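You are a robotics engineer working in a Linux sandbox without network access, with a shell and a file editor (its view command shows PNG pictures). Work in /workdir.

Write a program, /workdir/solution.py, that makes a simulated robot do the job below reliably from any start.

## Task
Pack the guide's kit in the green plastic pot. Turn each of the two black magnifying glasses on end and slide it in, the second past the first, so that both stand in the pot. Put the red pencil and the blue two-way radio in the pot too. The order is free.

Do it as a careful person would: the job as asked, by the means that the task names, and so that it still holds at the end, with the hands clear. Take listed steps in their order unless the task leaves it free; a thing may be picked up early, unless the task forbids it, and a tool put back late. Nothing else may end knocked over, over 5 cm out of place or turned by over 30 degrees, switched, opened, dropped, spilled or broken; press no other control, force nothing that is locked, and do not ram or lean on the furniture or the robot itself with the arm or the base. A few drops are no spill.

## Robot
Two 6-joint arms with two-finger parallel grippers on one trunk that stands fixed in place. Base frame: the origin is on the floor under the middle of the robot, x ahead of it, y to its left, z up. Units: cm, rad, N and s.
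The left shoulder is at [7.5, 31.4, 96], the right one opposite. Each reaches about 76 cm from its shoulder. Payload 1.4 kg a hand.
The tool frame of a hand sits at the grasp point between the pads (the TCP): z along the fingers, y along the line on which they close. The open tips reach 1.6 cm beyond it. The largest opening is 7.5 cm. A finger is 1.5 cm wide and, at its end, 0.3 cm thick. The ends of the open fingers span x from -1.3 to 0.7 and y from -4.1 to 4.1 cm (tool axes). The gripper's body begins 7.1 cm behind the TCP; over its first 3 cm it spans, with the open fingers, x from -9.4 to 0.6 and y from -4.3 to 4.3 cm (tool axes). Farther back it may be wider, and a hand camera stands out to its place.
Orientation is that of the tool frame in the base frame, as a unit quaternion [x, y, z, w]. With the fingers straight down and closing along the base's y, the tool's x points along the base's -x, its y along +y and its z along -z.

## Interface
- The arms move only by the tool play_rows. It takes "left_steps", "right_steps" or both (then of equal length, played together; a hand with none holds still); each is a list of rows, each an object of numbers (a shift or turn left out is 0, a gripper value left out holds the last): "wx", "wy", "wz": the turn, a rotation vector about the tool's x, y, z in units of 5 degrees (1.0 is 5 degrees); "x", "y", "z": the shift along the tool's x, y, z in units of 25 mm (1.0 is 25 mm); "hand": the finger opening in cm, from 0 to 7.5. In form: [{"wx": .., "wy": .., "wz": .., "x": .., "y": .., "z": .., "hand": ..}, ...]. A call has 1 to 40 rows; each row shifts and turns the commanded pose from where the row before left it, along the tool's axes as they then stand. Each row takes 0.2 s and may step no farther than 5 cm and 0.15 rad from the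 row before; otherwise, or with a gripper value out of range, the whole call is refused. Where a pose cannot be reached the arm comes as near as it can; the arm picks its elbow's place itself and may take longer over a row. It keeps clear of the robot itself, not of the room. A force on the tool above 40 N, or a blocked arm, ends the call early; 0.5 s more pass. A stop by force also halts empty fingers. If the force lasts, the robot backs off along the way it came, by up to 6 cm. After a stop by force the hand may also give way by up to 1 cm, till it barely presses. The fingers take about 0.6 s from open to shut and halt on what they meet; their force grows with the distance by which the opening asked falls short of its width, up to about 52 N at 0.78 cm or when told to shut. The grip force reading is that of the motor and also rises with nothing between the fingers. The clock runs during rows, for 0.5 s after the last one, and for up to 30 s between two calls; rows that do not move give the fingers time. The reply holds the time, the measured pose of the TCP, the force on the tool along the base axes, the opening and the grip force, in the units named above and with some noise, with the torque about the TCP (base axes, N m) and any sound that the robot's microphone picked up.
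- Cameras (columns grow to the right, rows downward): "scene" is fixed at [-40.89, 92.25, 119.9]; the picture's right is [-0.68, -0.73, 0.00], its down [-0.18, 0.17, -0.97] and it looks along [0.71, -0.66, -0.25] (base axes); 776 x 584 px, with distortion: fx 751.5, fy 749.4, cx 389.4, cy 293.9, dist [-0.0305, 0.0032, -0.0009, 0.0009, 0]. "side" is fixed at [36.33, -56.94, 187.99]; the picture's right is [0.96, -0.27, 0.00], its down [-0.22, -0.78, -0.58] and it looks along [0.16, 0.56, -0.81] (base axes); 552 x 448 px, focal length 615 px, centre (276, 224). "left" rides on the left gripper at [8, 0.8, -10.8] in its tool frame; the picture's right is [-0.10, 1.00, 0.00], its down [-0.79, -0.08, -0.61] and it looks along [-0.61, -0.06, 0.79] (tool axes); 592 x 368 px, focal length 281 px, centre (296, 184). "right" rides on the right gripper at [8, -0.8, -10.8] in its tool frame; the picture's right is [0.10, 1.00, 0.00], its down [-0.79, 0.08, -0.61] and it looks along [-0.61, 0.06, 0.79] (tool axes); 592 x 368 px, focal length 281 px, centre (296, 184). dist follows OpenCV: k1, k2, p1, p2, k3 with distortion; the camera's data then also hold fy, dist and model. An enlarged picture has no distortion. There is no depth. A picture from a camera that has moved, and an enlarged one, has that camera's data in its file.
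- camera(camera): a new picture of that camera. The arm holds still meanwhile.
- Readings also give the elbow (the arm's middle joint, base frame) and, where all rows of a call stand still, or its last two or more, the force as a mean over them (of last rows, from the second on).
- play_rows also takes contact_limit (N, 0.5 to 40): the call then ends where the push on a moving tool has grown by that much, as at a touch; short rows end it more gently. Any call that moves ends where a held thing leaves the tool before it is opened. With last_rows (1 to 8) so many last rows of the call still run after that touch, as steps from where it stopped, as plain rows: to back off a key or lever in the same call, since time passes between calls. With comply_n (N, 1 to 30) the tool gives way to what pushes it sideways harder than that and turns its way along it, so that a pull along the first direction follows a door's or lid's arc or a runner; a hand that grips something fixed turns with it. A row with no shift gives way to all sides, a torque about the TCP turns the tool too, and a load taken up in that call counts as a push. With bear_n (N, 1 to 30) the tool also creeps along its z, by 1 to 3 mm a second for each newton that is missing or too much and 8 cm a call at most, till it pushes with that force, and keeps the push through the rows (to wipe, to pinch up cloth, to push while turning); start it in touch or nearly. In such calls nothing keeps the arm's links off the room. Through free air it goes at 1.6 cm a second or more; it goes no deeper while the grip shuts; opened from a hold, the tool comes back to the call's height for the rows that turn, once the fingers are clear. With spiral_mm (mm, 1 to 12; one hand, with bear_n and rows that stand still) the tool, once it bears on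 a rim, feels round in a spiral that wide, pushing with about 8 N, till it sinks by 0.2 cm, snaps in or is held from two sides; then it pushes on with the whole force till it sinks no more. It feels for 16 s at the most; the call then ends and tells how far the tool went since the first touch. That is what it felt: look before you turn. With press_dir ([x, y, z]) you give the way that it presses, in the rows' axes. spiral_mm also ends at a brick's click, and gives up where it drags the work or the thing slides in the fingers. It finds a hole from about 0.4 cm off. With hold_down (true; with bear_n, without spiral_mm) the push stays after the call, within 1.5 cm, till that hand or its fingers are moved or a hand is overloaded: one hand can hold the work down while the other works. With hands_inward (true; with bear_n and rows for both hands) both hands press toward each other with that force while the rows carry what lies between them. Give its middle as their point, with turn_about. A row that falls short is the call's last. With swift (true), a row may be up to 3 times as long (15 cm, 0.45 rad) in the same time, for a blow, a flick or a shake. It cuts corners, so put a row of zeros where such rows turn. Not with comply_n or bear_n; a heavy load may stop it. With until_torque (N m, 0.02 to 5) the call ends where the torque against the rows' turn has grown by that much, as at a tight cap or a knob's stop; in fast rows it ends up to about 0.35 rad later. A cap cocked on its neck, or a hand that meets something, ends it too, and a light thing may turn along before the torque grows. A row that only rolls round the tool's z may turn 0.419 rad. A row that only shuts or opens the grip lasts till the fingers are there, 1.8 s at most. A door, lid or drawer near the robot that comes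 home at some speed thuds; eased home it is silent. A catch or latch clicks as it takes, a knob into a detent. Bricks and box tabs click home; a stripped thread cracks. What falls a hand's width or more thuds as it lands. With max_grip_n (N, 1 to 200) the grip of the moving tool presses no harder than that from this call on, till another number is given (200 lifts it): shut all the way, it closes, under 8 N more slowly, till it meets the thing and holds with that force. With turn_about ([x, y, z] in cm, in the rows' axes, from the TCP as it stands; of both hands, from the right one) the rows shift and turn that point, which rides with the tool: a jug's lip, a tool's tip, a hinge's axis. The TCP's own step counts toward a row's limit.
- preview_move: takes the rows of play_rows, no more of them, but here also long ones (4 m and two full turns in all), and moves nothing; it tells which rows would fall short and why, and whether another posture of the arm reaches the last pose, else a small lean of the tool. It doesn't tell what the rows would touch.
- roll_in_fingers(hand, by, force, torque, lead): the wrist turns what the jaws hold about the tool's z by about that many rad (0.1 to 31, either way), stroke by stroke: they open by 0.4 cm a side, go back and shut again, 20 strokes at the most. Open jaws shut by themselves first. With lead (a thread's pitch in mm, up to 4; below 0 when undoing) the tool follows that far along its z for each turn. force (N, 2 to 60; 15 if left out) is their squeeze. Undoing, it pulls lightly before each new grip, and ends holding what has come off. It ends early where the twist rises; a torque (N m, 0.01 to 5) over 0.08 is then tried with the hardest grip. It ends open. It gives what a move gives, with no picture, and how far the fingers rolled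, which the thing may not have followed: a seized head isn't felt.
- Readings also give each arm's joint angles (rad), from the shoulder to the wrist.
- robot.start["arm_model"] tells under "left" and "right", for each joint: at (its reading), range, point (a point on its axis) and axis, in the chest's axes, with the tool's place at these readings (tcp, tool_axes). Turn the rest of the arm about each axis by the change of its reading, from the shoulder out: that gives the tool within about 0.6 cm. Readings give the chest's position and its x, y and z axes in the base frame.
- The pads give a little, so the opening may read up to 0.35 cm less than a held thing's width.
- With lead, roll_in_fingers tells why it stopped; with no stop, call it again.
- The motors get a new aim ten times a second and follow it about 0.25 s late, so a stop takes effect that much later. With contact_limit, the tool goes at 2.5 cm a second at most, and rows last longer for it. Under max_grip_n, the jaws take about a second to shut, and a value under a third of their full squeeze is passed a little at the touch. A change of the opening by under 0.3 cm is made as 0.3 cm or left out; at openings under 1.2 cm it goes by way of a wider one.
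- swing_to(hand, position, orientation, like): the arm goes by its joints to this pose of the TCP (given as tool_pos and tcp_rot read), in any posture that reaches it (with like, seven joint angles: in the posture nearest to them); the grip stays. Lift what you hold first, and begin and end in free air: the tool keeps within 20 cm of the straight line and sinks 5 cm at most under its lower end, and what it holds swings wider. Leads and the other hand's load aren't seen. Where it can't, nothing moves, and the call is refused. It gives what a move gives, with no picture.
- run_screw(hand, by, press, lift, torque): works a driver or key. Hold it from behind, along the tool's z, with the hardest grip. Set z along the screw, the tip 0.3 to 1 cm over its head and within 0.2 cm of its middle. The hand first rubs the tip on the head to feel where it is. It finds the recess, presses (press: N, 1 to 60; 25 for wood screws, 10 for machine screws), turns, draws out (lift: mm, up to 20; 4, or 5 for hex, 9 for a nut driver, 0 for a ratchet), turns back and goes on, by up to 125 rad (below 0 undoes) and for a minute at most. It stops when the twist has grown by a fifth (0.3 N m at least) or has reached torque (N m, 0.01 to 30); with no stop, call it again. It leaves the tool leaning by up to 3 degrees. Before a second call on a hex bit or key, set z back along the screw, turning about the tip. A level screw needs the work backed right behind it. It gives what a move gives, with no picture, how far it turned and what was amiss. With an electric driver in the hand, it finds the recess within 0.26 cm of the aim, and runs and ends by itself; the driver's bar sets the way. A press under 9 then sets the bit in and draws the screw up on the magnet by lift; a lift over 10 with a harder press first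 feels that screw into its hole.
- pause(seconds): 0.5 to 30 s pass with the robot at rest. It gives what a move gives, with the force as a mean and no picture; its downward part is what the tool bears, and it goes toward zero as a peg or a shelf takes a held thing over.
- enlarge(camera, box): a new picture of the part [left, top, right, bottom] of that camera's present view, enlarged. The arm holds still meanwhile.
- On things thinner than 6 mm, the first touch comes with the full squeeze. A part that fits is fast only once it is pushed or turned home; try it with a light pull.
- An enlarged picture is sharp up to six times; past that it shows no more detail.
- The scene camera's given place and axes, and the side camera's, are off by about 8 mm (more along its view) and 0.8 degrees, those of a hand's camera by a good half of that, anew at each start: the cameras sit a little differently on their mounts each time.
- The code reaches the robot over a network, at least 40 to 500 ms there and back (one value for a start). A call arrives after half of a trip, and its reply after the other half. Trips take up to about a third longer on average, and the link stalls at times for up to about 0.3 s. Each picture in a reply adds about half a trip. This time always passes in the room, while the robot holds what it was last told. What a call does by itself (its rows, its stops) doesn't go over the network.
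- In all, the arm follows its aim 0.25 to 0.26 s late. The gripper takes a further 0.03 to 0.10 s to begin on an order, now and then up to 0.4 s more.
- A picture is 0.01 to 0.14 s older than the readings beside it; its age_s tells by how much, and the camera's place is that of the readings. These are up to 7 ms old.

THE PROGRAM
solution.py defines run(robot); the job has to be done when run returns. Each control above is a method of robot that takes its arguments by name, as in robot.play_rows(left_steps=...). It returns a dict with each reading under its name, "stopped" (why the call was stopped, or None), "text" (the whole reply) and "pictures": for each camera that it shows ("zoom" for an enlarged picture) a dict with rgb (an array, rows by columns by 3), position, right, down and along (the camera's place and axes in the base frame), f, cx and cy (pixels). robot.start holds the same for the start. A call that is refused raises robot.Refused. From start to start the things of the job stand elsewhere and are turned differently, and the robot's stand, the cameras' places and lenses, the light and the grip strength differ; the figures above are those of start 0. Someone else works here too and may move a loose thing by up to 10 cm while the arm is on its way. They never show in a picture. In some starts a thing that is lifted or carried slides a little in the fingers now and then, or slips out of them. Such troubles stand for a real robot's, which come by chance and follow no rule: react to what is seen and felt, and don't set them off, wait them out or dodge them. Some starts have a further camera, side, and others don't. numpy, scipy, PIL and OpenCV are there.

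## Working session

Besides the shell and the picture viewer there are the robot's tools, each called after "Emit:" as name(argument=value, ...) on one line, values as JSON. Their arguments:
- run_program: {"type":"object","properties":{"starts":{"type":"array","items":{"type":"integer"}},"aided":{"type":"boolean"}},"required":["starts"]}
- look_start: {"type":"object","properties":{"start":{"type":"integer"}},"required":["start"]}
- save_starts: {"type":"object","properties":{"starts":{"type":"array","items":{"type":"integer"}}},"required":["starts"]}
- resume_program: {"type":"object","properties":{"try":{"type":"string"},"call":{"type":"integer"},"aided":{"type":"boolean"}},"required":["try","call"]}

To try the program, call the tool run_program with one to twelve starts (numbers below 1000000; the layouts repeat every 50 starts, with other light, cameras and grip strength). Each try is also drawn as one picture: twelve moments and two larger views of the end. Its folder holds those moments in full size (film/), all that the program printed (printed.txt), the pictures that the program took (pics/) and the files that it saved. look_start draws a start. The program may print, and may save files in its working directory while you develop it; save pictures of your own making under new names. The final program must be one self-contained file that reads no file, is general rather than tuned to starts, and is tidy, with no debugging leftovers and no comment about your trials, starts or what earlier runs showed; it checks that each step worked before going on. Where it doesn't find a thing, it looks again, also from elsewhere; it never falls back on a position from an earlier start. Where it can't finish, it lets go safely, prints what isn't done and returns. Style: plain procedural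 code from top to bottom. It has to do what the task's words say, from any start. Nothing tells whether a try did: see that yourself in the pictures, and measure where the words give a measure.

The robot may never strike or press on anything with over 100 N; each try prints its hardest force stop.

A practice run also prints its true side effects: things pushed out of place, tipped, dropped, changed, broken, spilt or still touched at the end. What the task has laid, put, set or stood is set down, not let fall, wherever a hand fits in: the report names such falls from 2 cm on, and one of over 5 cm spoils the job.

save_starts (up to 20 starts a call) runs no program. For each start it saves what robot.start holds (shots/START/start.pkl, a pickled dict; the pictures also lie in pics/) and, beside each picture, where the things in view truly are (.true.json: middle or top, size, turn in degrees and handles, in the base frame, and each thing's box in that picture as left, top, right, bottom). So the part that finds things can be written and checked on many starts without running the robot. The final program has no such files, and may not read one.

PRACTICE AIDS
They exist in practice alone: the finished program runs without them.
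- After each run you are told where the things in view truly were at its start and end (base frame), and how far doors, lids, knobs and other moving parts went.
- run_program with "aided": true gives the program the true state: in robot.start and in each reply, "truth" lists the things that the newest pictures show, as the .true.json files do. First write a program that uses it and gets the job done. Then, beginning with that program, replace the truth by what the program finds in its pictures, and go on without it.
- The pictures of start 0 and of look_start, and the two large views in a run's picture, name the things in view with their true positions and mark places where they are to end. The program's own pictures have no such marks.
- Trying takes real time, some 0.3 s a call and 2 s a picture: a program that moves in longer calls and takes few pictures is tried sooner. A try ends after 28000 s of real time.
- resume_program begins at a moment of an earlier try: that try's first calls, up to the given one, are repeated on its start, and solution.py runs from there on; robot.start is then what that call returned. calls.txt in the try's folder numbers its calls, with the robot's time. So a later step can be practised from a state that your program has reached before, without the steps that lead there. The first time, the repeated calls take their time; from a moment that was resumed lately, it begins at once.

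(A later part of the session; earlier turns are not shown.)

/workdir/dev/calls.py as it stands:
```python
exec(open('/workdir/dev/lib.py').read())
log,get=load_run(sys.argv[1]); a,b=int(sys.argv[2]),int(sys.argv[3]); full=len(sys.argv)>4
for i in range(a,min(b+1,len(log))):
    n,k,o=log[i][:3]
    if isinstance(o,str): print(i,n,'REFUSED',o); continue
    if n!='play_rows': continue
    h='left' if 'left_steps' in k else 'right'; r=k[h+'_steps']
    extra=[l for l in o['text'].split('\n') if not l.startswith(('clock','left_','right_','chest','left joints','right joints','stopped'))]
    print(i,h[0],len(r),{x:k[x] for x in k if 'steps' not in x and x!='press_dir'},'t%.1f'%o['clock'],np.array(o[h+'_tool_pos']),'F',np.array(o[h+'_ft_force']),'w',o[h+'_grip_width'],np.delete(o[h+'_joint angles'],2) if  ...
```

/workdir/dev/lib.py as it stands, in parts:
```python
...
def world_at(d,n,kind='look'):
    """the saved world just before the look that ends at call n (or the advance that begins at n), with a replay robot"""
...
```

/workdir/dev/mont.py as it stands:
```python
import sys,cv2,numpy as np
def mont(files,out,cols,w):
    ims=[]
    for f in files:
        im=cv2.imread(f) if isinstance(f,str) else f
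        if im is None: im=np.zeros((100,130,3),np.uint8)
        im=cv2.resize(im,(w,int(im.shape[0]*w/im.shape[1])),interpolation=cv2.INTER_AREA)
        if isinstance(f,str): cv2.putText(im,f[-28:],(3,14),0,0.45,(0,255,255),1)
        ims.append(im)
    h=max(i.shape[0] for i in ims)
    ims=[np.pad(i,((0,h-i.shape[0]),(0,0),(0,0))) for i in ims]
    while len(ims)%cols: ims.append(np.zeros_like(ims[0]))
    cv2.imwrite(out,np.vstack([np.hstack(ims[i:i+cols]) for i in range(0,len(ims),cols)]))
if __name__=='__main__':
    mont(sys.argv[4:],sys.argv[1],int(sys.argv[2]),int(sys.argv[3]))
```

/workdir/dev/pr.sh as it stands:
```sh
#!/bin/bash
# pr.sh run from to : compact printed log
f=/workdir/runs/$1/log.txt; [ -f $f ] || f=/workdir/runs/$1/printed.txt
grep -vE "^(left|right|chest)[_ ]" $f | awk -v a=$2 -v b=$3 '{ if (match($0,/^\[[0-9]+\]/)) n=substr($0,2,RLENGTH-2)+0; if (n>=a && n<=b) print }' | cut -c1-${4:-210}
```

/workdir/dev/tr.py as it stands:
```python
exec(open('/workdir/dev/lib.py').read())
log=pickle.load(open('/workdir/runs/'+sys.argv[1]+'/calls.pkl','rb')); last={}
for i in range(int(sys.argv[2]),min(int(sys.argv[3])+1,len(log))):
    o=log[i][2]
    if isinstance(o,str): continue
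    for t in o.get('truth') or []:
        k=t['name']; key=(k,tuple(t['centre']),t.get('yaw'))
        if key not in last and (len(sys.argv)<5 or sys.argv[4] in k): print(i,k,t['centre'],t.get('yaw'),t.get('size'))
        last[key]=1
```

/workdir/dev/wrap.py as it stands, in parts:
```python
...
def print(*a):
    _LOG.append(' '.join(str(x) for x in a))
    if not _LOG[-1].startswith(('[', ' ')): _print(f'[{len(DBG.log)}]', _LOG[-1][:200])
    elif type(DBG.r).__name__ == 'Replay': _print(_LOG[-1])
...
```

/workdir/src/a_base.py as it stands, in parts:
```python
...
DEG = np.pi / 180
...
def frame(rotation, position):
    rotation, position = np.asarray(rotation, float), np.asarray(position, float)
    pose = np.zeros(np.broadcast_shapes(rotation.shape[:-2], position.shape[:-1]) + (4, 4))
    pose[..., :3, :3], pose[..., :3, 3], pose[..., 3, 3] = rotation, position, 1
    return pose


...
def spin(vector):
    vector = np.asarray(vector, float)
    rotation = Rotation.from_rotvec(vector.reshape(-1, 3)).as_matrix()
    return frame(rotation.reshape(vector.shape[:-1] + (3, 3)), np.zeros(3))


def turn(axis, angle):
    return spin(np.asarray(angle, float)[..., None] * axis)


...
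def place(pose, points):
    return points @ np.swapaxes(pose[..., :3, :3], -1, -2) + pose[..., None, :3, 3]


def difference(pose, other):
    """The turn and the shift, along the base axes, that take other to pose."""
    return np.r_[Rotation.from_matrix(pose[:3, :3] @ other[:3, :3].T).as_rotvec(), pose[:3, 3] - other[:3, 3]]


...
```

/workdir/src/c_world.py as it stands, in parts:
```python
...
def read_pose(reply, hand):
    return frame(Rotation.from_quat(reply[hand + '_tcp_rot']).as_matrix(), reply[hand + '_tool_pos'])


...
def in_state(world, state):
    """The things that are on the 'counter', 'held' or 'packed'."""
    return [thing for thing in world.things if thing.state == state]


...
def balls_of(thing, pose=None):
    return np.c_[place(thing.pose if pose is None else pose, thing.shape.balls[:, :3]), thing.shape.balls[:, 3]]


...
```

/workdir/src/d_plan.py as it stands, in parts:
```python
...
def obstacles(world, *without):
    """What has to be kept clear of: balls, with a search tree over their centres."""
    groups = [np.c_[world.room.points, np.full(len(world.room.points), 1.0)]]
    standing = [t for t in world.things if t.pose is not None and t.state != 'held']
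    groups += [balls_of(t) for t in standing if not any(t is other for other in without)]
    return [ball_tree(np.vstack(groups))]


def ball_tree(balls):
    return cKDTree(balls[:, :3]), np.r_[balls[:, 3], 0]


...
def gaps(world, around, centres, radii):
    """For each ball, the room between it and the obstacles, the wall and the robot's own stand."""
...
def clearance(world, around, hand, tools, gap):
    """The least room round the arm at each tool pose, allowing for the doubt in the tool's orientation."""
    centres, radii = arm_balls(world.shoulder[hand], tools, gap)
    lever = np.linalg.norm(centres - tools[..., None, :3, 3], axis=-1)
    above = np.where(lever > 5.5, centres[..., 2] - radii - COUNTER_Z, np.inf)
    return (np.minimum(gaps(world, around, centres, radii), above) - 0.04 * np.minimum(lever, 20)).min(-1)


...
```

Emit:
run_program(starts=[33,34,35,36,37,38,40,41,42,43,45,46], aided=true)

```text
start 33: the program ran to its end; ended at 299 s after 224 calls; force stops 0; side effects: none; picture: runs/018_start33/film.png
truly, at the start (base frame, cm): magnifying glass middle [55.3, 27.3, 70.6], turned 5.0 degrees; plastic plant pot middle [64.7, -1.0, 76.0], turned 157.0 degrees; magnifying glass middle [43.5, 10.3, 70.6], turned -90.0 degrees; coloured pencil middle [52.8, -13.9, 70.4], turned 8.0 degrees; two-way radio middle [59.8, -18.3, 79.2], turned -111.0 degrees; computer mouse middle [45.2, 57.3, 71.9], turned -60.0 degrees; award certificate stand middle [61.0, 57.3, 92.0], turned -88.0 degrees
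truly, at the end (base frame, cm): magnifying glass middle [66.8, -1.9, 79.4], turned -37.0 degrees; plastic plant pot middle [64.9, -1.0, 76.0], turned 157.0 degrees; magnifying glass middle [67.7, -2.9, 79.4], turned -36.0 degrees; coloured pencil middle [60.7, -2.3, 77.1], turned 152.0 degrees; two-way radio middle [63.1, 0.2, 79.6], turned -122.0 degrees; computer mouse middle [45.2, 57.3, 71.9], turned -60.0 degrees; award certificate stand middle [61.0, 57.3, 92.0], turned -88.0 degrees
truly, parts that move: magnifier cupboard door turns from 0 (shut) to 100 (open) degrees: 0 at the start, 0 to 0 on the way, 0 at the end; binocular cupboard door turns from 0 (shut) to 100 (open) degrees: 0 at the start, 0 to 0 on the way, 0 at the end
[1] no side camera
[225] The kit is packed.
real 873 cpu 62

start 34: the program ran to its end; ended at 389 s after 260 calls; force stops 0; side effects: none; picture: runs/018_start34/film.png
truly, at the start (base frame, cm): magnifying glass middle [46.1, 13.9, 70.6], turned 175.0 degrees; plastic plant pot middle [65.4, -10.7, 76.0], turned 180.0 degrees; magnifying glass middle [43.9, -5.2, 70.6], turned 147.0 degrees; coloured pencil middle [45.0, -19.2, 70.4], turned 100.0 degrees; two-way radio middle [57.4, -23.4, 79.2], turned 145.0 degrees; computer mouse middle [45.2, 44.8, 71.9], turned -60.0 degrees; award certificate stand middle [61.0, 44.8, 92.0], turned -88.0 degrees
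truly, at the end (base frame, cm): magnifying glass middle [66.2, -13.6, 79.1], turned -83.0 degrees; plastic plant pot middle [65.4, -10.7, 76.0], turned 180.0 degrees; magnifying glass middle [67.8, -13.4, 79.1], turned -72.0 degrees; coloured pencil middle [65.4, -6.8, 77.4], turned -134.0 degrees; two-way radio middle [63.6, -9.7, 79.6], turned 62.0 degrees; computer mouse middle [45.2, 44.8, 71.9], turned -60.0 degrees; award certificate stand middle [61.0, 44.8, 92.0], turned -88.0 degrees
truly, parts that move: binocular cupboard door turns from 0 (shut) to 100 (open) degrees: 0 at the start, 0 to 0 on the way, 0 at the end; magnifier cupboard door turns from 0 (shut) to 100 (open) degrees: 0 at the start, 0 to 0 on the way, 0 at the end
[1] no side camera
[181] Setback: something is in the way of the left hand
[200] Setback: something is in the way of the left hand
[222] Setback: something is in the way of the left hand
[261] The kit is packed.
real 1208 cpu 63

start 35: the program ran to its end; ended at 257 s after 204 calls; force stops 0; side effects: none; picture: runs/018_start35/film.png
truly, at the start (base frame, cm): magnifying glass middle [44.3, 26.2, 70.6], turned -87.0 degrees; plastic plant pot middle [61.6, 6.7, 76.0], turned -121.0 degrees; magnifying glass middle [38.1, 6.1, 70.6], turned -90.0 degrees; coloured pencil middle [36.3, -21.4, 70.4], turned -6.0 degrees; two-way radio middle [55.3, -12.8, 79.2], turned -148.0 degrees
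truly, at the end (base frame, cm): magnifying glass middle [66.3, 4.5, 79.0], turned 12.0 degrees; plastic plant pot middle [62.6, 5.2, 76.0], turned -128.0 degrees; magnifying glass middle [63.8, 2.4, 79.0], turned -71.0 degrees; coloured pencil middle [60.1, 2.0, 77.4], turned -31.0 degrees; two-way radio middle [60.6, 6.3, 79.6], turned -120.0 degrees; award certificate stand middle [55.6, 53.0, 92.0], turned -88.0 degrees; computer mouse middle [39.8, 53.0, 71.9], turned -60.0 degrees
truly, parts that move: magnifier cupboard door turns from 0 (shut) to 100 (open) degrees: 0 at the start, 0 to 0 on the way, 0 at the end; binocular cupboard door turns from 0 (shut) to 100 (open) degrees: 0 at the start, 0 to 0 on the way, 0 at the end
[1] no side camera
[205] The kit is packed.
real 749 cpu 46

start 36: the program ran to its end; ended at 358 s after 233 calls; force stops 0; side effects: none; picture: runs/018_start36/film.png
truly, at the start (base frame, cm): magnifying glass middle [44.2, 37.6, 70.6], turned -11.0 degrees; plastic plant pot middle [57.5, 2.2, 76.0], turned 155.0 degrees; magnifying glass middle [34.1, 14.3, 70.6], turned -95.0 degrees; coloured pencil middle [47.1, -16.0, 70.4], turned 67.0 degrees; two-way radio middle [51.4, -25.8, 79.2], turned 29.0 degrees
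truly, at the end (base frame, cm): magnifying glass middle [60.9, 2.3, 79.1], turned 14.0 degrees; plastic plant pot middle [58.2, 1.9, 76.0], turned 155.0 degrees; magnifying glass middle [61.1, 0.5, 79.4], turned -16.0 degrees; coloured pencil middle [55.5, -0.7, 77.4], turned 162.0 degrees; two-way radio middle [56.3, 3.1, 79.6], turned 59.0 degrees; computer mouse middle [40.2, 62.7, 71.9], turned -60.0 degrees; award certificate stand middle [56.0, 62.7, 92.0], turned -88.0 degrees
truly, parts that move: magnifier cupboard door turns from 0 (shut) to 100 (open) degrees: 0 at the start, 0 to 0 on the way, 0 at the end; binocular cupboard door turns from 0 (shut) to 100 (open) degrees: 0 at the start, 0 to 0 on the way, 0 at the end
[1] no side camera
[171] Setback: the pencil is not in the fingers
[234] The kit is packed.
real 1007 cpu 59

start 37: the program ran to its end; ended at 436 s after 322 calls; force stops 0; side effects: none; picture: runs/018_start37/film.png
truly, at the start (base frame, cm): magnifying glass middle [64.4, 31.4, 70.6], turned -76.0 degrees; plastic plant pot middle [66.2, 10.5, 76.0], turned -154.0 degrees; magnifying glass middle [48.5, 17.4, 70.6], turned -90.0 degrees; coloured pencil middle [59.9, -12.6, 70.4], turned 159.0 degrees; two-way radio middle [70.4, -15.6, 79.2], turned 135.0 degrees; computer mouse middle [50.2, 64.4, 71.9], turned -60.0 degrees
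truly, at the end (base frame, cm): magnifying glass middle [67.6, 8.4, 79.1], turned -81.0 degrees; plastic plant pot middle [66.8, 11.0, 76.0], turned -163.0 degrees; magnifying glass middle [68.8, 7.9, 79.0], turned -80.0 degrees; coloured pencil middle [64.2, 8.2, 77.4], turned -48.0 degrees; two-way radio middle [65.0, 12.4, 79.6], turned -130.0 degrees
truly, parts that move: magnifier cupboard door turns from 0 (shut) to 100 (open) degrees: 0 at the start, 0 to 0 on the way, 0 at the end; binocular cupboard door turns from 0 (shut) to 100 (open) degrees: 0 at the start, 0 to 0 on the way, 0 at the end
[101] Setback: something is in the way of the left hand
[323] The kit is packed.
real 1359 cpu 92

start 38: the program ran to its end; ended at 403 s after 215 calls; force stops 0; side effects: none; picture: runs/018_start38/film.png
truly, at the start (base frame, cm): magnifying glass middle [41.4, 13.8, 70.6], turned 77.0 degrees; plastic plant pot middle [54.4, -8.2, 76.0], turned -106.0 degrees; magnifying glass middle [38.5, -6.8, 70.6], turned -90.0 degrees; coloured pencil middle [49.7, -22.7, 70.4], turned 106.0 degrees; two-way radio middle [62.7, -31.2, 79.2], turned 62.0 degrees; award certificate stand middle [56.0, 40.2, 92.0], turned -88.0 degrees; computer mouse middle [40.2, 40.2, 71.9], turned -60.0 degrees
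truly, at the end (base frame, cm): magnifying glass middle [55.8, -5.8, 79.1], turned 72.0 degrees; plastic plant pot middle [54.5, -8.0, 76.0], turned -106.0 degrees; magnifying glass middle [57.7, -7.2, 79.3], turned -3.0 degrees; coloured pencil middle [52.2, -4.9, 77.4], turned -154.0 degrees; two-way radio middle [52.6, -9.0, 79.6], turned 118.0 degrees; award certificate stand middle [56.0, 40.2, 92.0], turned -88.0 degrees; computer mouse middle [40.2, 40.2, 71.9], turned -60.0 degrees
truly, parts that move: binocular cupboard door turns from 0 (shut) to 100 (open) degrees: 0 at the start, 0 to 0 on the way, 0 at the end; magnifier cupboard door turns from 0 (shut) to 100 (open) degrees: 0 at the start, 0 to 0 on the way, 0 at the end
[1] no side camera
[216] The kit is packed.
real 1140 cpu 67

start 40: the program ran to its end; ended at 308 s after 255 calls; force stops 0; side effects: none; picture: runs/018_start40/film.png
truly, at the start (base frame, cm): magnifying glass middle [44.6, 23.7, 70.6], turned 3.0 degrees; plastic plant pot middle [52.6, 5.3, 76.0], turned -99.0 degrees; magnifying glass middle [38.5, 8.2, 70.6], turned -90.0 degrees; coloured pencil middle [40.8, -12.1, 70.4], turned 145.0 degrees; two-way radio middle [51.6, -12.9, 79.2], turned 143.0 degrees
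truly, at the end (base frame, cm): magnifying glass middle [53.2, 2.5, 79.0], turned -84.0 degrees; plastic plant pot middle [52.6, 5.3, 76.0], turned -99.0 degrees; magnifying glass middle [55.3, 3.2, 79.3], turned -30.0 degrees; coloured pencil middle [49.6, 3.0, 77.4], turned -109.0 degrees; two-way radio middle [50.9, 6.8, 79.6], turned -131.0 degrees; award certificate stand middle [56.0, 55.2, 92.0], turned -88.0 degrees; computer mouse middle [40.2, 55.2, 71.9], turned -60.0 degrees
truly, parts that move: binocular cupboard door turns from 0 (shut) to 100 (open) degrees: 0 at the start, 0 to 0 on the way, 0 at the end; magnifier cupboard door turns from 0 (shut) to 100 (open) degrees: 0 at the start, 0 to 0 on the way, 0 at the end
[256] The kit is packed.
real 954 cpu 68

start 41: the program ran to its end; ended at 337 s after 254 calls; force stops 0; side effects: none; picture: runs/018_start41/film.png
truly, at the start (base frame, cm): magnifying glass middle [43.6, 39.2, 70.6], turned -165.0 degrees; plastic plant pot middle [59.6, 5.0, 76.0], turned -116.0 degrees; magnifying glass middle [41.4, 23.3, 70.6], turned -179.0 degrees; coloured pencil middle [39.1, 3.8, 70.4], turned -20.0 degrees; two-way radio middle [64.9, -19.9, 79.2], turned -53.0 degrees
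truly, at the end (base frame, cm): magnifying glass middle [61.2, 6.2, 79.5], turned 23.0 degrees; plastic plant pot middle [59.7, 5.1, 76.0], turned -116.0 degrees; magnifying glass middle [62.1, 7.0, 79.4], turned 55.0 degrees; coloured pencil middle [55.3, 2.7, 78.0], turned -119.0 degrees; two-way radio middle [58.1, 4.1, 79.6], turned -58.0 degrees
truly, parts that move: magnifier cupboard door turns from 0 (shut) to 100 (open) degrees: 0 at the start, 0 to 0 on the way, 0 at the end; reference book cupboard door turns from 0 (shut) to 100 (open) degrees: 0 at the start, 0 to 0 on the way, 0 at the end; binocular cupboard door turns from 0 (shut) to 100 (open) degrees: 0 at the start, 0 to 0 on the way, 0 at the end
[255] The kit is packed.
real 994 cpu 70

start 42: the program ran to its end; ended at 287 s after 196 calls; force stops 0; side effects: none; picture: runs/018_start42/film.png
truly, at the start (base frame, cm): magnifying glass middle [58.0, 31.5, 70.6], turned -53.0 degrees; plastic plant pot middle [62.2, 7.3, 76.0], turned 34.0 degrees; magnifying glass middle [43.5, 16.3, 70.6], turned -90.0 degrees; coloured pencil middle [46.7, -10.2, 70.4], turned 138.0 degrees; two-way radio middle [60.2, -25.8, 79.2], turned -161.0 degrees; computer mouse middle [45.2, 63.3, 71.9], turned -60.0 degrees; award certificate stand middle [61.0, 63.3, 92.0], turned -88.0 degrees
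truly, at the end (base frame, cm): magnifying glass middle [63.9, 6.2, 79.5], turned -41.0 degrees; plastic plant pot middle [62.6, 7.3, 76.0], turned 33.0 degrees; magnifying glass middle [65.3, 7.2, 79.5], turned 19.0 degrees; coloured pencil middle [58.4, 5.7, 77.1], turned -97.0 degrees; two-way radio middle [60.9, 7.8, 79.6], turned -100.0 degrees; computer mouse middle [45.2, 63.3, 71.9], turned -60.0 degrees
truly, parts that move: magnifier cupboard door turns from 0 (shut) to 100 (open) degrees: 0 at the start, 0 to 0 on the way, 0 at the end; binocular cupboard door turns from 0 (shut) to 100 (open) degrees: 0 at the start, 0 to 0 on the way, 0 at the end
[1] no side camera
[197] The kit is packed.
real 833 cpu 46

start 43: the program ran to its end; ended at 100 s after 75 calls; force stops 0; side effects: magnifier is still touched; picture: runs/018_start43/film.png
truly, at the start (base frame, cm): magnifying glass middle [49.8, 14.7, 70.6], turned -7.0 degrees; plastic plant pot middle [58.0, -1.1, 76.0], turned 95.0 degrees; magnifying glass middle [43.5, -2.1, 70.6], turned -90.0 degrees; coloured pencil middle [59.7, -17.9, 70.4], turned -93.0 degrees; two-way radio middle [63.1, -27.6, 79.2], turned 43.0 degrees; computer mouse middle [45.2, 44.9, 71.9], turned -60.0 degrees; award certificate stand middle [61.0, 44.9, 92.0], turned -88.0 degrees
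truly, at the end (base frame, cm): magnifying glass middle [49.8, 14.7, 70.6], turned -7.0 degrees; plastic plant pot middle [61.3, -1.4, 76.0], turned 88.0 degrees; magnifying glass middle [62.2, 1.1, 93.7], turned -152.0 degrees; coloured pencil middle [59.7, -17.9, 70.4], turned -93.0 degrees; two-way radio middle [63.1, -27.6, 79.2], turned 43.0 degrees; computer mouse middle [45.2, 44.9, 71.9], turned -60.0 degrees; award certificate stand middle [61.0, 44.9, 92.0], turned -88.0 degrees
truly, parts that move: binocular cupboard door turns from 0 (shut) to 100 (open) degrees: 0 at the start, 0 to 0 on the way, 0 at the end
[1] no side camera
[33] Setback: the pot is not where it was
[37] Setback: the first glass cannot be reached
[40] Setback: the first glass cannot be reached
[43] Setback: the first glass cannot be reached
[46] Setback: the first glass cannot be reached
[49] Setback: the first glass cannot be reached
[52] Setback: the first glass cannot be reached
[55] Setback: the first glass cannot be reached
[58] Setback: no clear way for the right hand
[61] Setback: no clear way for the right hand
[64] Setback: no clear way for the right hand
[67] Setback: no clear way for the right hand
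[76] Not in the pot: first glass, second glass, pencil, radio
real 315 cpu 31

start 45: the program ran to its end; ended at 561 s after 429 calls; force stops 5, the hardest at 45 N; side effects: none; picture: runs/018_start45/film.png
truly, at the start (base frame, cm): magnifying glass middle [47.9, 31.2, 70.6], turned 85.0 degrees; plastic plant pot middle [64.4, 8.0, 76.0], turned -2.0 degrees; magnifying glass middle [43.5, 6.8, 70.6], turned -90.0 degrees; coloured pencil middle [58.4, -12.3, 70.4], turned 155.0 degrees; two-way radio middle [54.5, -21.9, 79.2], turned -179.0 degrees; computer mouse middle [45.2, 53.8, 71.9], turned -60.0 degrees; award certificate stand middle [61.0, 53.8, 92.0], turned -88.0 degrees
truly, at the end (base frame, cm): magnifying glass middle [67.1, 9.0, 79.0], turned 27.0 degrees; plastic plant pot middle [64.6, 7.7, 76.0], turned -2.0 degrees; magnifying glass middle [67.9, 7.1, 79.4], turned -6.0 degrees; coloured pencil middle [61.0, 6.7, 77.4], turned -78.0 degrees; two-way radio middle [62.6, -22.4, 71.7], turned -108.0 degrees; computer mouse middle [45.2, 53.8, 71.9], turned -60.0 degrees; award certificate stand middle [61.0, 53.8, 92.0], turned -88.0 degrees
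truly, parts that move: binocular cupboard door turns from 0 (shut) to 100 (open) degrees: 0 at the start, 0 to 0 on the way, 0 at the end; magnifier cupboard door turns from 0 (shut) to 100 (open) degrees: 0 at the start, 0 to 0 on the way, 0 at the end
[141] Setback: stopped in row 7 (left hand): the held thing left the tool; the commanded pose is now the measured one
[149] Setback: the radio cannot be reached
[168] Setback: stopped in row 1 (right hand): the force on the tool passed its limit at 41 N (the readings are from after the stop); the commanded pose is now the measured one
[189] Setback: stopped in row 3 (right hand): the force on the tool passed its limit at 40 N (the readings are from after the stop); the commanded pose is now the measured one
[213] Setback: stopped in row 1 (right hand): the force on the tool passed its limit at 40 N (the readings are from after the stop); the commanded pose is now the measured one
[237] Setback: stopped in row 1 (right hand): the force on the tool passed its limit at 45 N (the readings are from after the stop); the commanded pose is now the measured one
[262] Setback: stopped in row 1 (right hand): the force on the tool passed its limit at 40 N (the readings are from after the stop); the commanded pose is now the measured one
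[293] Setback: the radio is not in the fingers
[394] Setback: the radio cannot be reached
[398] Setback: the radio cannot be reached
[402] Setback: the radio cannot be reached
[406] Setback: the radio cannot be reached
[410] Setback: the radio cannot be reached
[414] Setback: the radio cannot be reached
[418] Setback: the radio cannot be reached
[422] Setback: the radio cannot be reached
[430] Not in the pot: radio
real 1584 cpu 159

start 46: the program ran to its end; ended at 348 s after 274 calls; force stops 0; side effects: none; picture: runs/018_start46/film.png
truly, at the start (base frame, cm): magnifying glass middle [42.9, 38.6, 70.6], turned 173.0 degrees; plastic plant pot middle [62.4, 20.1, 76.0], turned -58.0 degrees; magnifying glass middle [43.5, 17.3, 70.6], turned -90.0 degrees; coloured pencil middle [42.2, -8.5, 70.4], turned -18.0 degrees; two-way radio middle [59.2, -4.6, 79.2], turned 177.0 degrees
truly, at the end (base frame, cm): magnifying glass middle [63.7, 22.3, 79.3], turned 60.0 degrees; plastic plant pot middle [62.7, 20.0, 76.0], turned -56.0 degrees; magnifying glass middle [64.0, 23.5, 79.0], turned 90.0 degrees; coloured pencil middle [59.4, 22.1, 77.4], turned -130.0 degrees; two-way radio middle [61.2, 18.4, 79.6], turned 139.0 degrees; computer mouse middle [45.2, 64.2, 71.9], turned -60.0 degrees
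truly, parts that move: magnifier cupboard door turns from 0 (shut) to 100 (open) degrees: 0 at the start, 0 to 0 on the way, 0 at the end; binocular cupboard door turns from 0 (shut) to 100 (open) degrees: 0 at the start, 0 to 0 on the way, 0 at the end
[213] Setback: the pencil is not in the fingers
[275] The kit is packed.
real 1058 cpu 77
```

```bash
cd /workdir; dev/pr.sh 018_start43 0 41 200; python3 dev/calls.py runs/018_start43 20 36 f | cut -c1-130; python3 dev/tr.py 018_start43 20 40 "" | grep -E "pot|glass" | cut -c1-100
```

```text
no side camera
[12] look pot/c:sc9le9ri9le7le7ri9ri9([58.0,-1.1],95.0) gla/c:sc9le9ri9le9le9ri9ri9 gla/c:sc9le9ri9le9le9ri9ri9 pen/c:sc9le8ri9le9ri9ri9 rad/c:sc8le9le9ri9 err [ 3 -5 -3] [-3  0 -2]
[12] PLAN first glass counter right insert at [0. 0.] cost 1.4 dip 24 s 15.4
[17] look pot/c:sc9le9([58.0,-1.1],95.0) gla/c:sc9le9ri9 gla/c:sc8le9 pen/c:sc9le9ri9 rad/c:sc8le9 err [ 3 -5 -3] [-2  1 -2]
  hover off [ 2.1 -0.9  1.4] [-0.4  0.4  0.1]
  step lag [ 0.1  0.2 -0.5]
  grasp off [-0.8 -0.9  0.1] [ 0.1 -0.1 -0.1]
  width 1.33 51.7
[28] PLAN first glass held right insert at [0. 0.] cost 0.5 dip 24 s 15.4
[33] look pot/c:sc9le9([61.3,-1.4],88.0) gla/h:sc9le7ri9(-0.0 -0.1 0.2) gla/c:sc9 pen/c:sc9le9 rad/c:sc8le9 err [-2 -5 -3] [ 0  1 -4]
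Setback: the pot is not where it was
[37] look pot/c:sc9le9([61.3,-1.4],88.0) gla/h:sc9le9ri9(-0.0 -0.2 0.1) gla/c:sc9le9 pen/c:sc9le9 rad/c:sc8le9 err [ 3 -5 -3] [ 1  0 -3]
[37] PLAN first glass held NONE
Setback: the first glass cannot be reached
[40] look pot/c:sc9le8([61.3,-1.4],88.0) gla/h:sc9le9ri9(-0.0 -0.2 0.1) gla/c:sc9le9 pen/c:sc9le9 rad/c:sc8le9 err [ 3 -5 -3] [ 1  0 -3]
[40] PLAN first glass held NONE
Setback: the first glass cannot be reached
20 r 1 {} t37.1 [43.09 -9.97 76.89] F [ 3.   0.8 -1.6] w 3.19 [0.24 0.74 1.87 0.41 1.14 1.79] 
21 r 3 {} t38.5 [43.19 -8.35 73.71] F [-4.2 -1.5  3.1] w 3.19 [0.27 0.84 1.86 0.29 1.14 1.83] 
22 r 1 {} t39.4 [43.32 -8.1  73.34] F [-1.9 -0.9  2.6] w 3.19 [0.28 0.85 1.85 0.29 1.14 1.85] 
23 r 9 {'bear_n': 3} t42.0 [43.31 -8.04 72.12] F [-5.1 -2.5  6.4] w 3.2 [0.28 0.89 1.84 0.26 1.13 1.85] 
24 r 1 {} t43.1 [43.11 -8.04 72.12] F [-4.5 -1.1  5. ] w 2.02 [0.28 0.9  1.84 0.27 1.13 1.85] 
25 r 4 {'bear_n': 3} t44.6 [43.11 -8.03 72.11] F [-5.5 -3.5  7.1] w 2.02 [0.28 0.9  1.84 0.27 1.13 1.85] 
26 r 1 {'max_grip_n': 200} t45.6 [43.54 -7.92 72.16] F [-3.8 -1.3  5.4] w 1.33 [0.28 0.9  1.84 0.25 1.13 1.85] 
27 r 4 {} t47.1 [43.44 -8.   75.41] F [ 1.7  0.9 -3.6] w 1.33 [0.28 0.8  1.84 0.36 1.13 1.85] 
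28 l 16 {} t51.2 [40.59  8.4  99.83] F [-1.7  1.1 -0.7] w 7.51 [0.55 0.31 1.41 1.01 1.56 0.07] 
29 r 32 {} t58.4 [57.25 -1.96 99.55] F [ 6.6  3.1 -1.2] w 1.31 [ 0.49  0.49  1.5   0.07  1.53 -0.04] 
33 l 16 {} t64.5 [ 25.66  38.31 102.44] F [-3.  -0.9 -2.5] w 7.51 [-0.38 -0.22  1.83  1.35  1.51 -0.34] 
20 magnifying glass [49.8, 14.7, 70.6] -7.0 [18.3, 8.6, 1.2]
20 plastic plant pot [58.0, -1.1, 76.0] 95.0 [13.0, 13.0, 12.0]
20 magnifying glass [43.5, -2.1, 70.6] -90.0 [18.3, 8.6, 1.2]
26 magnifying glass [43.8, -1.9, 70.7] -91.0 [18.3, 8.6, 1.2]
27 magnifying glass [43.7, -2.0, 73.7] -91.0 [18.3, 8.6, 1.2]
28 magnifying glass [43.7, -2.0, 73.8] -91.0 [18.3, 8.6, 1.2]
29 plastic plant pot [61.3, -1.4, 76.0] 88.0 [13.0, 13.0, 12.0]
29 magnifying glass [62.3, 1.1, 93.6] -151.0 [18.3, 8.6, 1.2]
30 magnifying glass [62.3, 1.1, 93.6] -152.0 [18.3, 8.6, 1.2]
```

View /workdir/runs/018_start43/film.png

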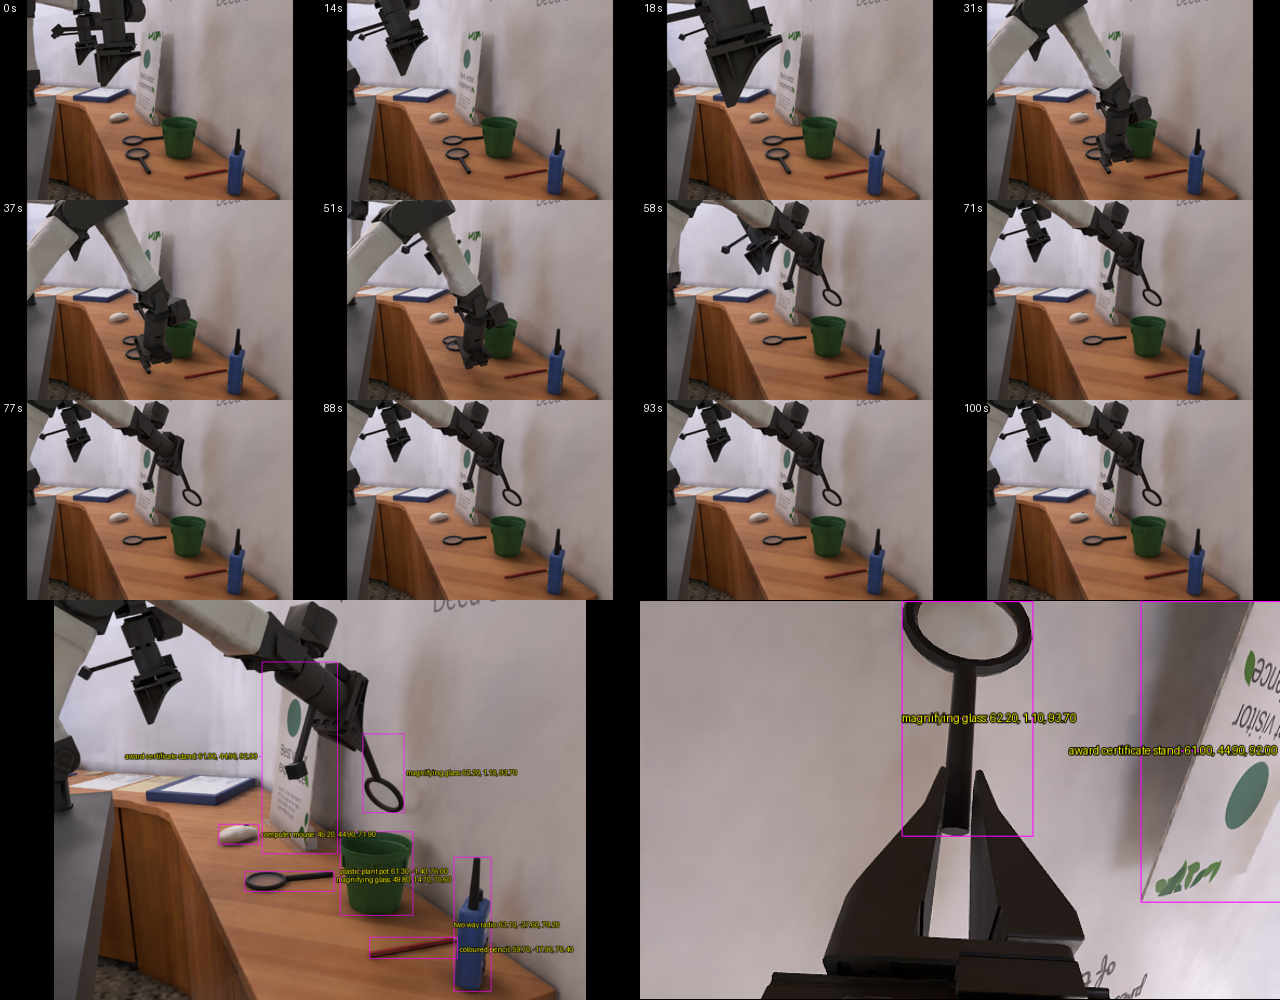

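```bash
cd /workdir && cat > dev/t21.py <<'E'
# clearance of the load along the commanded carry of call c (state of the advance at n)
exec(open('/workdir/dev/lib.py').read())
d='/workdir/runs/'+sys.argv[1]; n,c=int(sys.argv[2]),int(sys.argv[3])
w,_=world_at(d,n,'advance'); t=in_state(w,'held')[0]; log=w.robot.log; h=t.hand
pose=read_pose(log[c-1][2],h); ps=[]
for r in log[c][1][h+'_steps']:
    pose=frame(spin(pose[:3,:3]@np.array([r['wx'],r['wy'],r['wz']])*5*DEG)[:3,:3]@pose[:3,:3],pose[:3,3]+pose[:3,:3]@np.array([r['x'],r['y'],r['z']])*2.5); ps.append(pose@w.error[h])
ps=np.array(ps); ar=obstacles(w); pot=[ball_tree(balls_of(w.pot))]
for p in ps[::2]:
    o=[]
    for sw in (0,-15,-35):
        q=p@turn(Y,sw*DEG)@t.in_hand; o.append(gaps(w,pot,place(q,t.shape.balls[:,:3]),t.shape.balls[:,3]).min())
    print(p[:3,3],'hub',place(p@t.in_hand,t.shape.hub[None])[0],'load-pot',np.array(o),'hand-pot %.1f'%clearance(w,pot,h,p,1.3))
w2,_=world_at(d,37,'advance'); print('swing',difference(in_state(w2,'held')[0].in_hand,t.in_hand)[:3]/DEG)
E
python3 dev/t21.py 018_start43 28 29
```

```text
[43.83 -8.61 75.5 ] hub [43.31  2.52 74.46] load-pot [5.44 5.49 5.53] hand-pot 5.9
[44.32 -8.56 77.47] hub [42.68  2.42 76.12] load-pot [5.8  5.52 4.99] hand-pot 7.7
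[45.29 -8.07 80.65] hub [42.57  2.64 78.89] load-pot [5.6  5.07 3.88] hand-pot 6.9
[46.4 -7.5 84.1] hub [42.72  2.8  81.76] load-pot [5.63 4.35 2.79] hand-pot 5.5
[47.49 -6.94 86.81] hub [43.    2.84 83.74] load-pot [5.94 4.39 1.78] hand-pot 5.6
[48.55 -6.38 88.77] hub [43.45  2.78 84.85] load-pot [6.35 4.89 1.73] hand-pot 6.5
[49.61 -5.82 90.73] hub [44.09  2.63 85.88] load-pot [7.02 5.39 1.99] hand-pot 7.5
[50.65 -5.25 92.69] hub [44.95  2.42 86.86] load-pot [7.37 5.17 1.45] hand-pot 9.0
[51.68 -4.69 94.64] hub [46.04  2.15 87.83] load-pot [7.06 4.35 0.14] hand-pot 14.0
[52.7  -4.13 96.6 ] hub [47.34  1.86 88.82] load-pot [6.43 3.48 1.05] hand-pot 13.6
[53.72 -3.57 98.55] hub [48.85  1.54 89.87] load-pot [5.83 3.31 3.02] hand-pot 13.3
[ 54.73  -3.01 100.49] hub [50.55  1.23 91.01] load-pot [5.61 4.3  5.04] hand-pot 12.7
[ 55.72  -2.46 101.67] hub [52.41  0.91 91.53] load-pot [5.46 5.21 6.17] hand-pot 12.3
[ 56.69  -1.92 102.1 ] hub [54.41  0.6  91.44] load-pot [5.35 5.63 6.68] hand-pot 12.1
[ 57.51  -1.46 102.26] hub [56.37  0.24 91.25] load-pot [5.68 5.79 6.8 ] hand-pot 12.1
[ 57.82  -1.26 101.44] hub [57.89 -0.35 90.29] load-pot [5.44 4.98 5.28] hand-pot 12.1
swing [  2.55 -36.35   3.46]
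```

```bash
cd /workdir && dev/pr.sh 018_start45 128 215 150 | grep -v "look pot.*XXX" | sed -E 's/pot\/c[^ ]* //; s/gla\/p[^ ]*( [-0-9.]+ [-0-9.]+\))? //g' ; python3 dev/calls.py runs/018_start45 158 169 f | cut -c1-140; python3 dev/calls.py runs/018_start45 182 190 f | cut -c1-140; python3 dev/tr.py 018_start45 135 300 radio | cut -c1-70
```

```text
[128] look pen/c:sc9si8ri9 rad/c:sc9si6le9ri7 err [ 4 -1 -1] [-1  
  hover off [-1.3  0.   3.6] [-0.7 -0.7 -0.2]
[134] look pen/c:sc9si9ri9 rad/c:sc9si6le9ri8 err [ 5 -1 -1] [-1 
  hover off [-0.4 -0.1  0.8] [-0.  -0.2  0.2]
  step lag [ 0.2 -0.1  0.1]
  grasp off [-0.1  0.1 -0.1] [ 0.1 -0.   0. ]
  width 1.03 59.6
[139] PLAN radio held left insert at [-2.2  0. ] cost 0.5 dip 10 s 15.2
Setback: stopped in row 7 (left hand): the held thing left the tool; the commanded pose is now the measured one
[149] look pen/c:sc9si9le9ri9 rad/c:sc8si9le7ri8 err [
[149] PLAN radio counter NONE
Setback: the radio cannot be reached
[153] look pen/c:sc9si9le9ri9 rad/c:sc8si9le7ri8 err [ 1 
[153] PLAN radio counter right transfer [49. -8.] cost 18.1 dip -36 s 15.0
[159] look pen/c:sc9si8le9 rad/c:sc8le7ri9 err [ 1  3 -3] [-4  
  hover off [ 4.5 -0.1  3.3] [ 0.3 -0.2 -0.1]
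[165] look pen/c:sc9si9le9 rad/c:sc8le7ri9 err [ 0  3 -4] [-4 
  hover off [ 0.3 -0.3  0.7] [-0.1 -0.1  0.2]
  step lag [ 0.5 -0.3 -0.9]
Setback: stopped in row 1 (right hand): the force on the tool passed its limit at 41 N (the readings are from after the stop); the commanded pose is n
[175] look pen/c:sc9si9le9ri9 rad/c:sc8si9le7ri8 err 
[175] PLAN radio counter right transfer [49. -8.] cost 18.1 dip -36 s 15.0
[181] look pen/c:sc9si9le9 rad/c:sc8le7ri9 err [ 0  3 -3] [-4 
  hover off [4.8 1.2 4. ] [-0.1  0.2 -0.1]
[187] look pen/c:sc9si9le9 rad/c:sc8le7ri9 err [ 0  3 -3] [-4 
  hover off [ 0.4 -0.5  0.8] [-0.1 -0.1  0.1]
Setback: stopped in row 3 (right hand): the force on the tool passed its limit at 40 N (the readings are from after the stop); the commanded pose is n
[196] look pen/c:sc9si9le9ri9 rad/c:sc8si9le7ri8 err 
[196] PLAN radio counter right transfer [49. -8.] cost 18.9 dip -36 s 15.0
[202] look pen/c:sc9si8le9 rad/c:sc8le7ri9 err [ 0  3 -3] [-4 
  hover off [4.9 0.3 3.4] [0.5 0.1 0.1]
[208] look pen/c:sc9si9le9 rad/c:sc8le7ri9 err [ 1  3 -3] [-4 
  hover off [ 0.4 -0.3  0.6] [-0.2 -0.1  0.1]
  step lag [ 0.5 -0.3 -0.6]
Setback: stopped in row 1 (right hand): the force on the tool passed its limit at 40 N (the readings are from after the stop); the commanded pose is n
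159 r 1 {} t207.3 [ 65.24 -24.23  76.87] F [-5.7  0.5  2.3] w 4.99 [ 0.03  1.    1.41 -0.05  1.5   0.64] 
160 r 1 {} t208.2 [ 65.85 -24.39  77.46] F [-10.6   0.2   2.8] w 4.99 [ 0.02  1.    1.39 -0.06  1.48  0.64] 
165 r 3 {} t212.3 [ 68.28 -23.9   75.37] F [-19.2  -1.6   7.7] w 4.95 [0.02 1.15 1.17 0.03 1.45 0.62] 
166 r 1 {} t213.1 [ 68.27 -23.84  75.3 ] F [-26.1  -1.6  12.5] w 4.95 [0.02 1.16 1.16 0.04 1.44 0.62] 
167 r 1 {} t214.1 [ 67.76 -23.83  75.33] F [-2.5 -1.2  1.9] w 4.99 [0.02 1.15 1.16 0.07 1.43 0.61] stopped in row 1 (right hand): the force 
168 r 4 {} t215.5 [ 65.15 -24.51  78.83] F [ 8.5 -0.1 -1.9] w 4.99 [0.01 0.96 1.38 0.03 1.43 0.6 ]  stops so far: 1, the hardest at 41 N
169 r 29 {} t221.9 [ 26.31 -37.46 102.92] F [ 2.3 -0.7  2.6] w 4.99 [-0.41 -0.29  1.86  1.29  1.4  -0.35]  stops so far: 1, the hardest at 4
182 r 1 {} t239.7 [ 65.96 -24.33  77.52] F [-6.3  0.5  0.2] w 4.99 [ 0.03  1.    1.38 -0.05  1.48  0.64]  stops so far: 1, the hardest at 41
187 r 1 {} t243.3 [ 65.99 -24.4   77.56] F [-3.7  0.5  2. ] w 4.99 [ 0.02  1.    1.39 -0.06  1.47  0.63]  stops so far: 1, the hardest at 41
188 r 3 {} t244.8 [ 68.41 -23.88  75.23] F [ 4.3  0.7 -0.4] w 4.99 [ 0.03  1.15  1.2  -0.02  1.46  0.63] stopped in row 3 (right hand): the 
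189 r 4 {} t246.2 [ 65.26 -24.39  78.61] F [ 7.1  0.2 -2. ] w 4.99 [ 0.02  0.96  1.42 -0.04  1.46  0.63]  stops so far: 2, the hardest at 41
190 r 29 {} t252.6 [ 26.41 -37.7  103.51] F [0.1 0.  1.9] w 4.99 [-0.41 -0.26  1.82  1.33  1.41 -0.37]  stops so far: 2, the hardest at 41 N
135 two-way radio [54.5, -21.9, 79.2] -179.0 [5.8, 3.4, 18.5]
137 two-way radio [54.4, -22.0, 79.3] -179.0 [5.8, 3.4, 18.5]
138 two-way radio [53.8, -21.4, 79.4] -178.0 [5.8, 3.4, 18.5]
140 two-way radio [62.1, -22.7, 71.7] -114.0 [5.8, 3.4, 18.5]
288 two-way radio [62.2, -22.6, 71.7] -113.0 [5.8, 3.4, 18.5]
290 two-way radio [62.5, -22.5, 71.8] -111.0 [5.8, 3.4, 18.5]
291 two-way radio [62.6, -22.4, 71.7] -108.0 [5.8, 3.4, 18.5]
```

View /workdir/runs/018_start45/film.png

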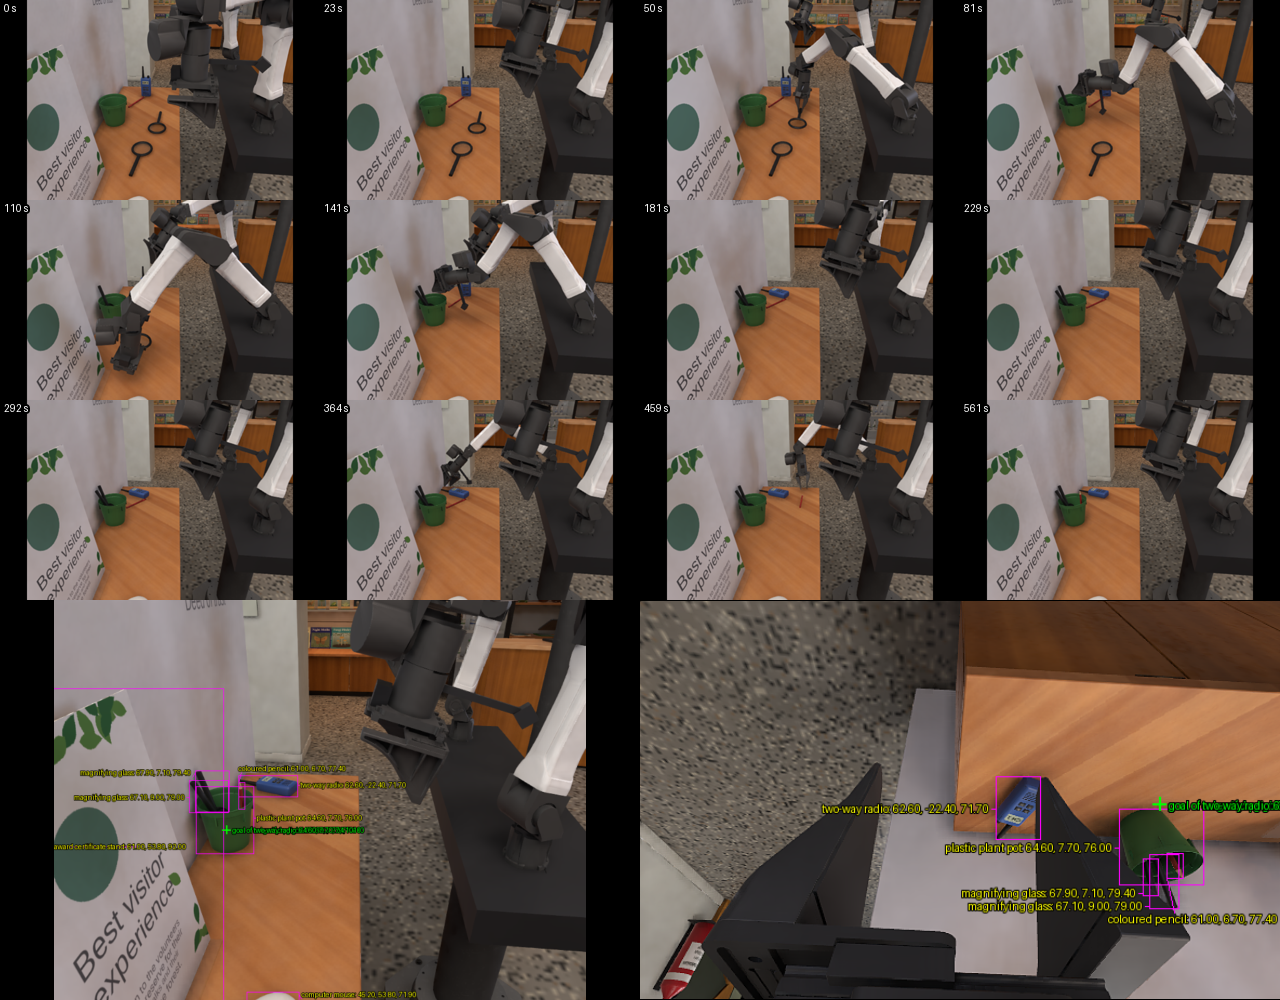

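```bash
cd /workdir && cat > dev/forces.py <<'E'
import sys,glob,re,pickle,numpy as np
F=[];big=[];W=[]
for d in sorted(sum((glob.glob('/workdir/runs/%s*'%p) for p in sys.argv[1:]),[])):
    log=pickle.load(open(d+'/calls.pkl','rb')); st,room=pickle.load(open(d+'/states.pkl','rb'))
    ms=[y['centre'][0] for _,_,o in log if not isinstance(o,str) and o.get('truth') for y in (o['truth'].get('things',[]) if isinstance(o['truth'],dict) else o['truth']) if y['name']=='computer mouse']
    if ms: W.append(round(room.wall-ms[0]-24.8,1))
    for i,(n,k,o) in enumerate(log):
        if n!='play_rows' or isinstance(o,str): continue
        h='left' if 'left_steps' in k else 'right'; f=np.linalg.norm(o[h+'_ft_force']); F.append(f)
        if f>17: big.append('%s:%d:%.0f'%(d.split('/')[-1].replace('_start','/'),i,f))
print('wall err',W); print(len(F),np.percentile(F,[50,90,99,99.5]).round(1)); print(' '.join(big))
plans=[float(m) for d in sorted(sum((glob.glob('/workdir/runs/%s*/log.txt'%p) for p in sys.argv[1:]),[])) for m in re.findall(r'PLAN.*cost ([\d.]+)',open(d).read())]
print('plan costs',np.sort(plans)[-30:])
E
python3 dev/forces.py 014 016 017 018
```

```text
wall err [np.float64(2.8), np.float64(1.8), np.float64(1.8), np.float64(5.6), np.float64(1.8), np.float64(1.8), np.float64(1.8), np.float64(0.8), np.float64(1.8), np.float64(0.8), np.float64(0.8), np.float64(0.8), np.float64(1.8), np.float64(1.8), np.float64(1.8), np.float64(2.8), np.float64(1.8), np.float64(1.8), np.float64(1.8), np.float64(2.8), np.float64(1.8), np.float64(0.8), np.float64(1.8), np.float64(5.1), np.float64(1.8), np.float64(1.8), np.float64(0.8), np.float64(1.8), np.float64(0.8), np.float64(1.8), np.float64(7.2), np.float64(1.8), np.float64(2.8), np.float64(2.8), np.float64(0.8), np.float64(1.8), np.float64(1.8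), np.float64(1.8), np.float64(1.8), np.float64(1.8)]
5032 [ 4.8  9.3 14.3 15.6]
018/37:201:20 018/45:165:21 018/45:166:29 018/45:210:19 018/45:211:29 018/45:234:25 018/45:235:28 018/45:257:21 018/45:258:24 018/45:259:25 018/45:260:27 018/45:283:29 018/45:284:26 018/45:285:26 018/45:286:33 018/45:287:19
plan costs [ 4.1  4.1  4.1  4.1  4.2  4.2  4.2  4.2  4.3  4.3  4.3  4.3  4.3  4.3
  4.4  4.4  4.5  4.5  4.5  4.6  4.7  4.8  4.9  5.5 18.1 18.1 18.9 20.5
 20.5 21.6]
```

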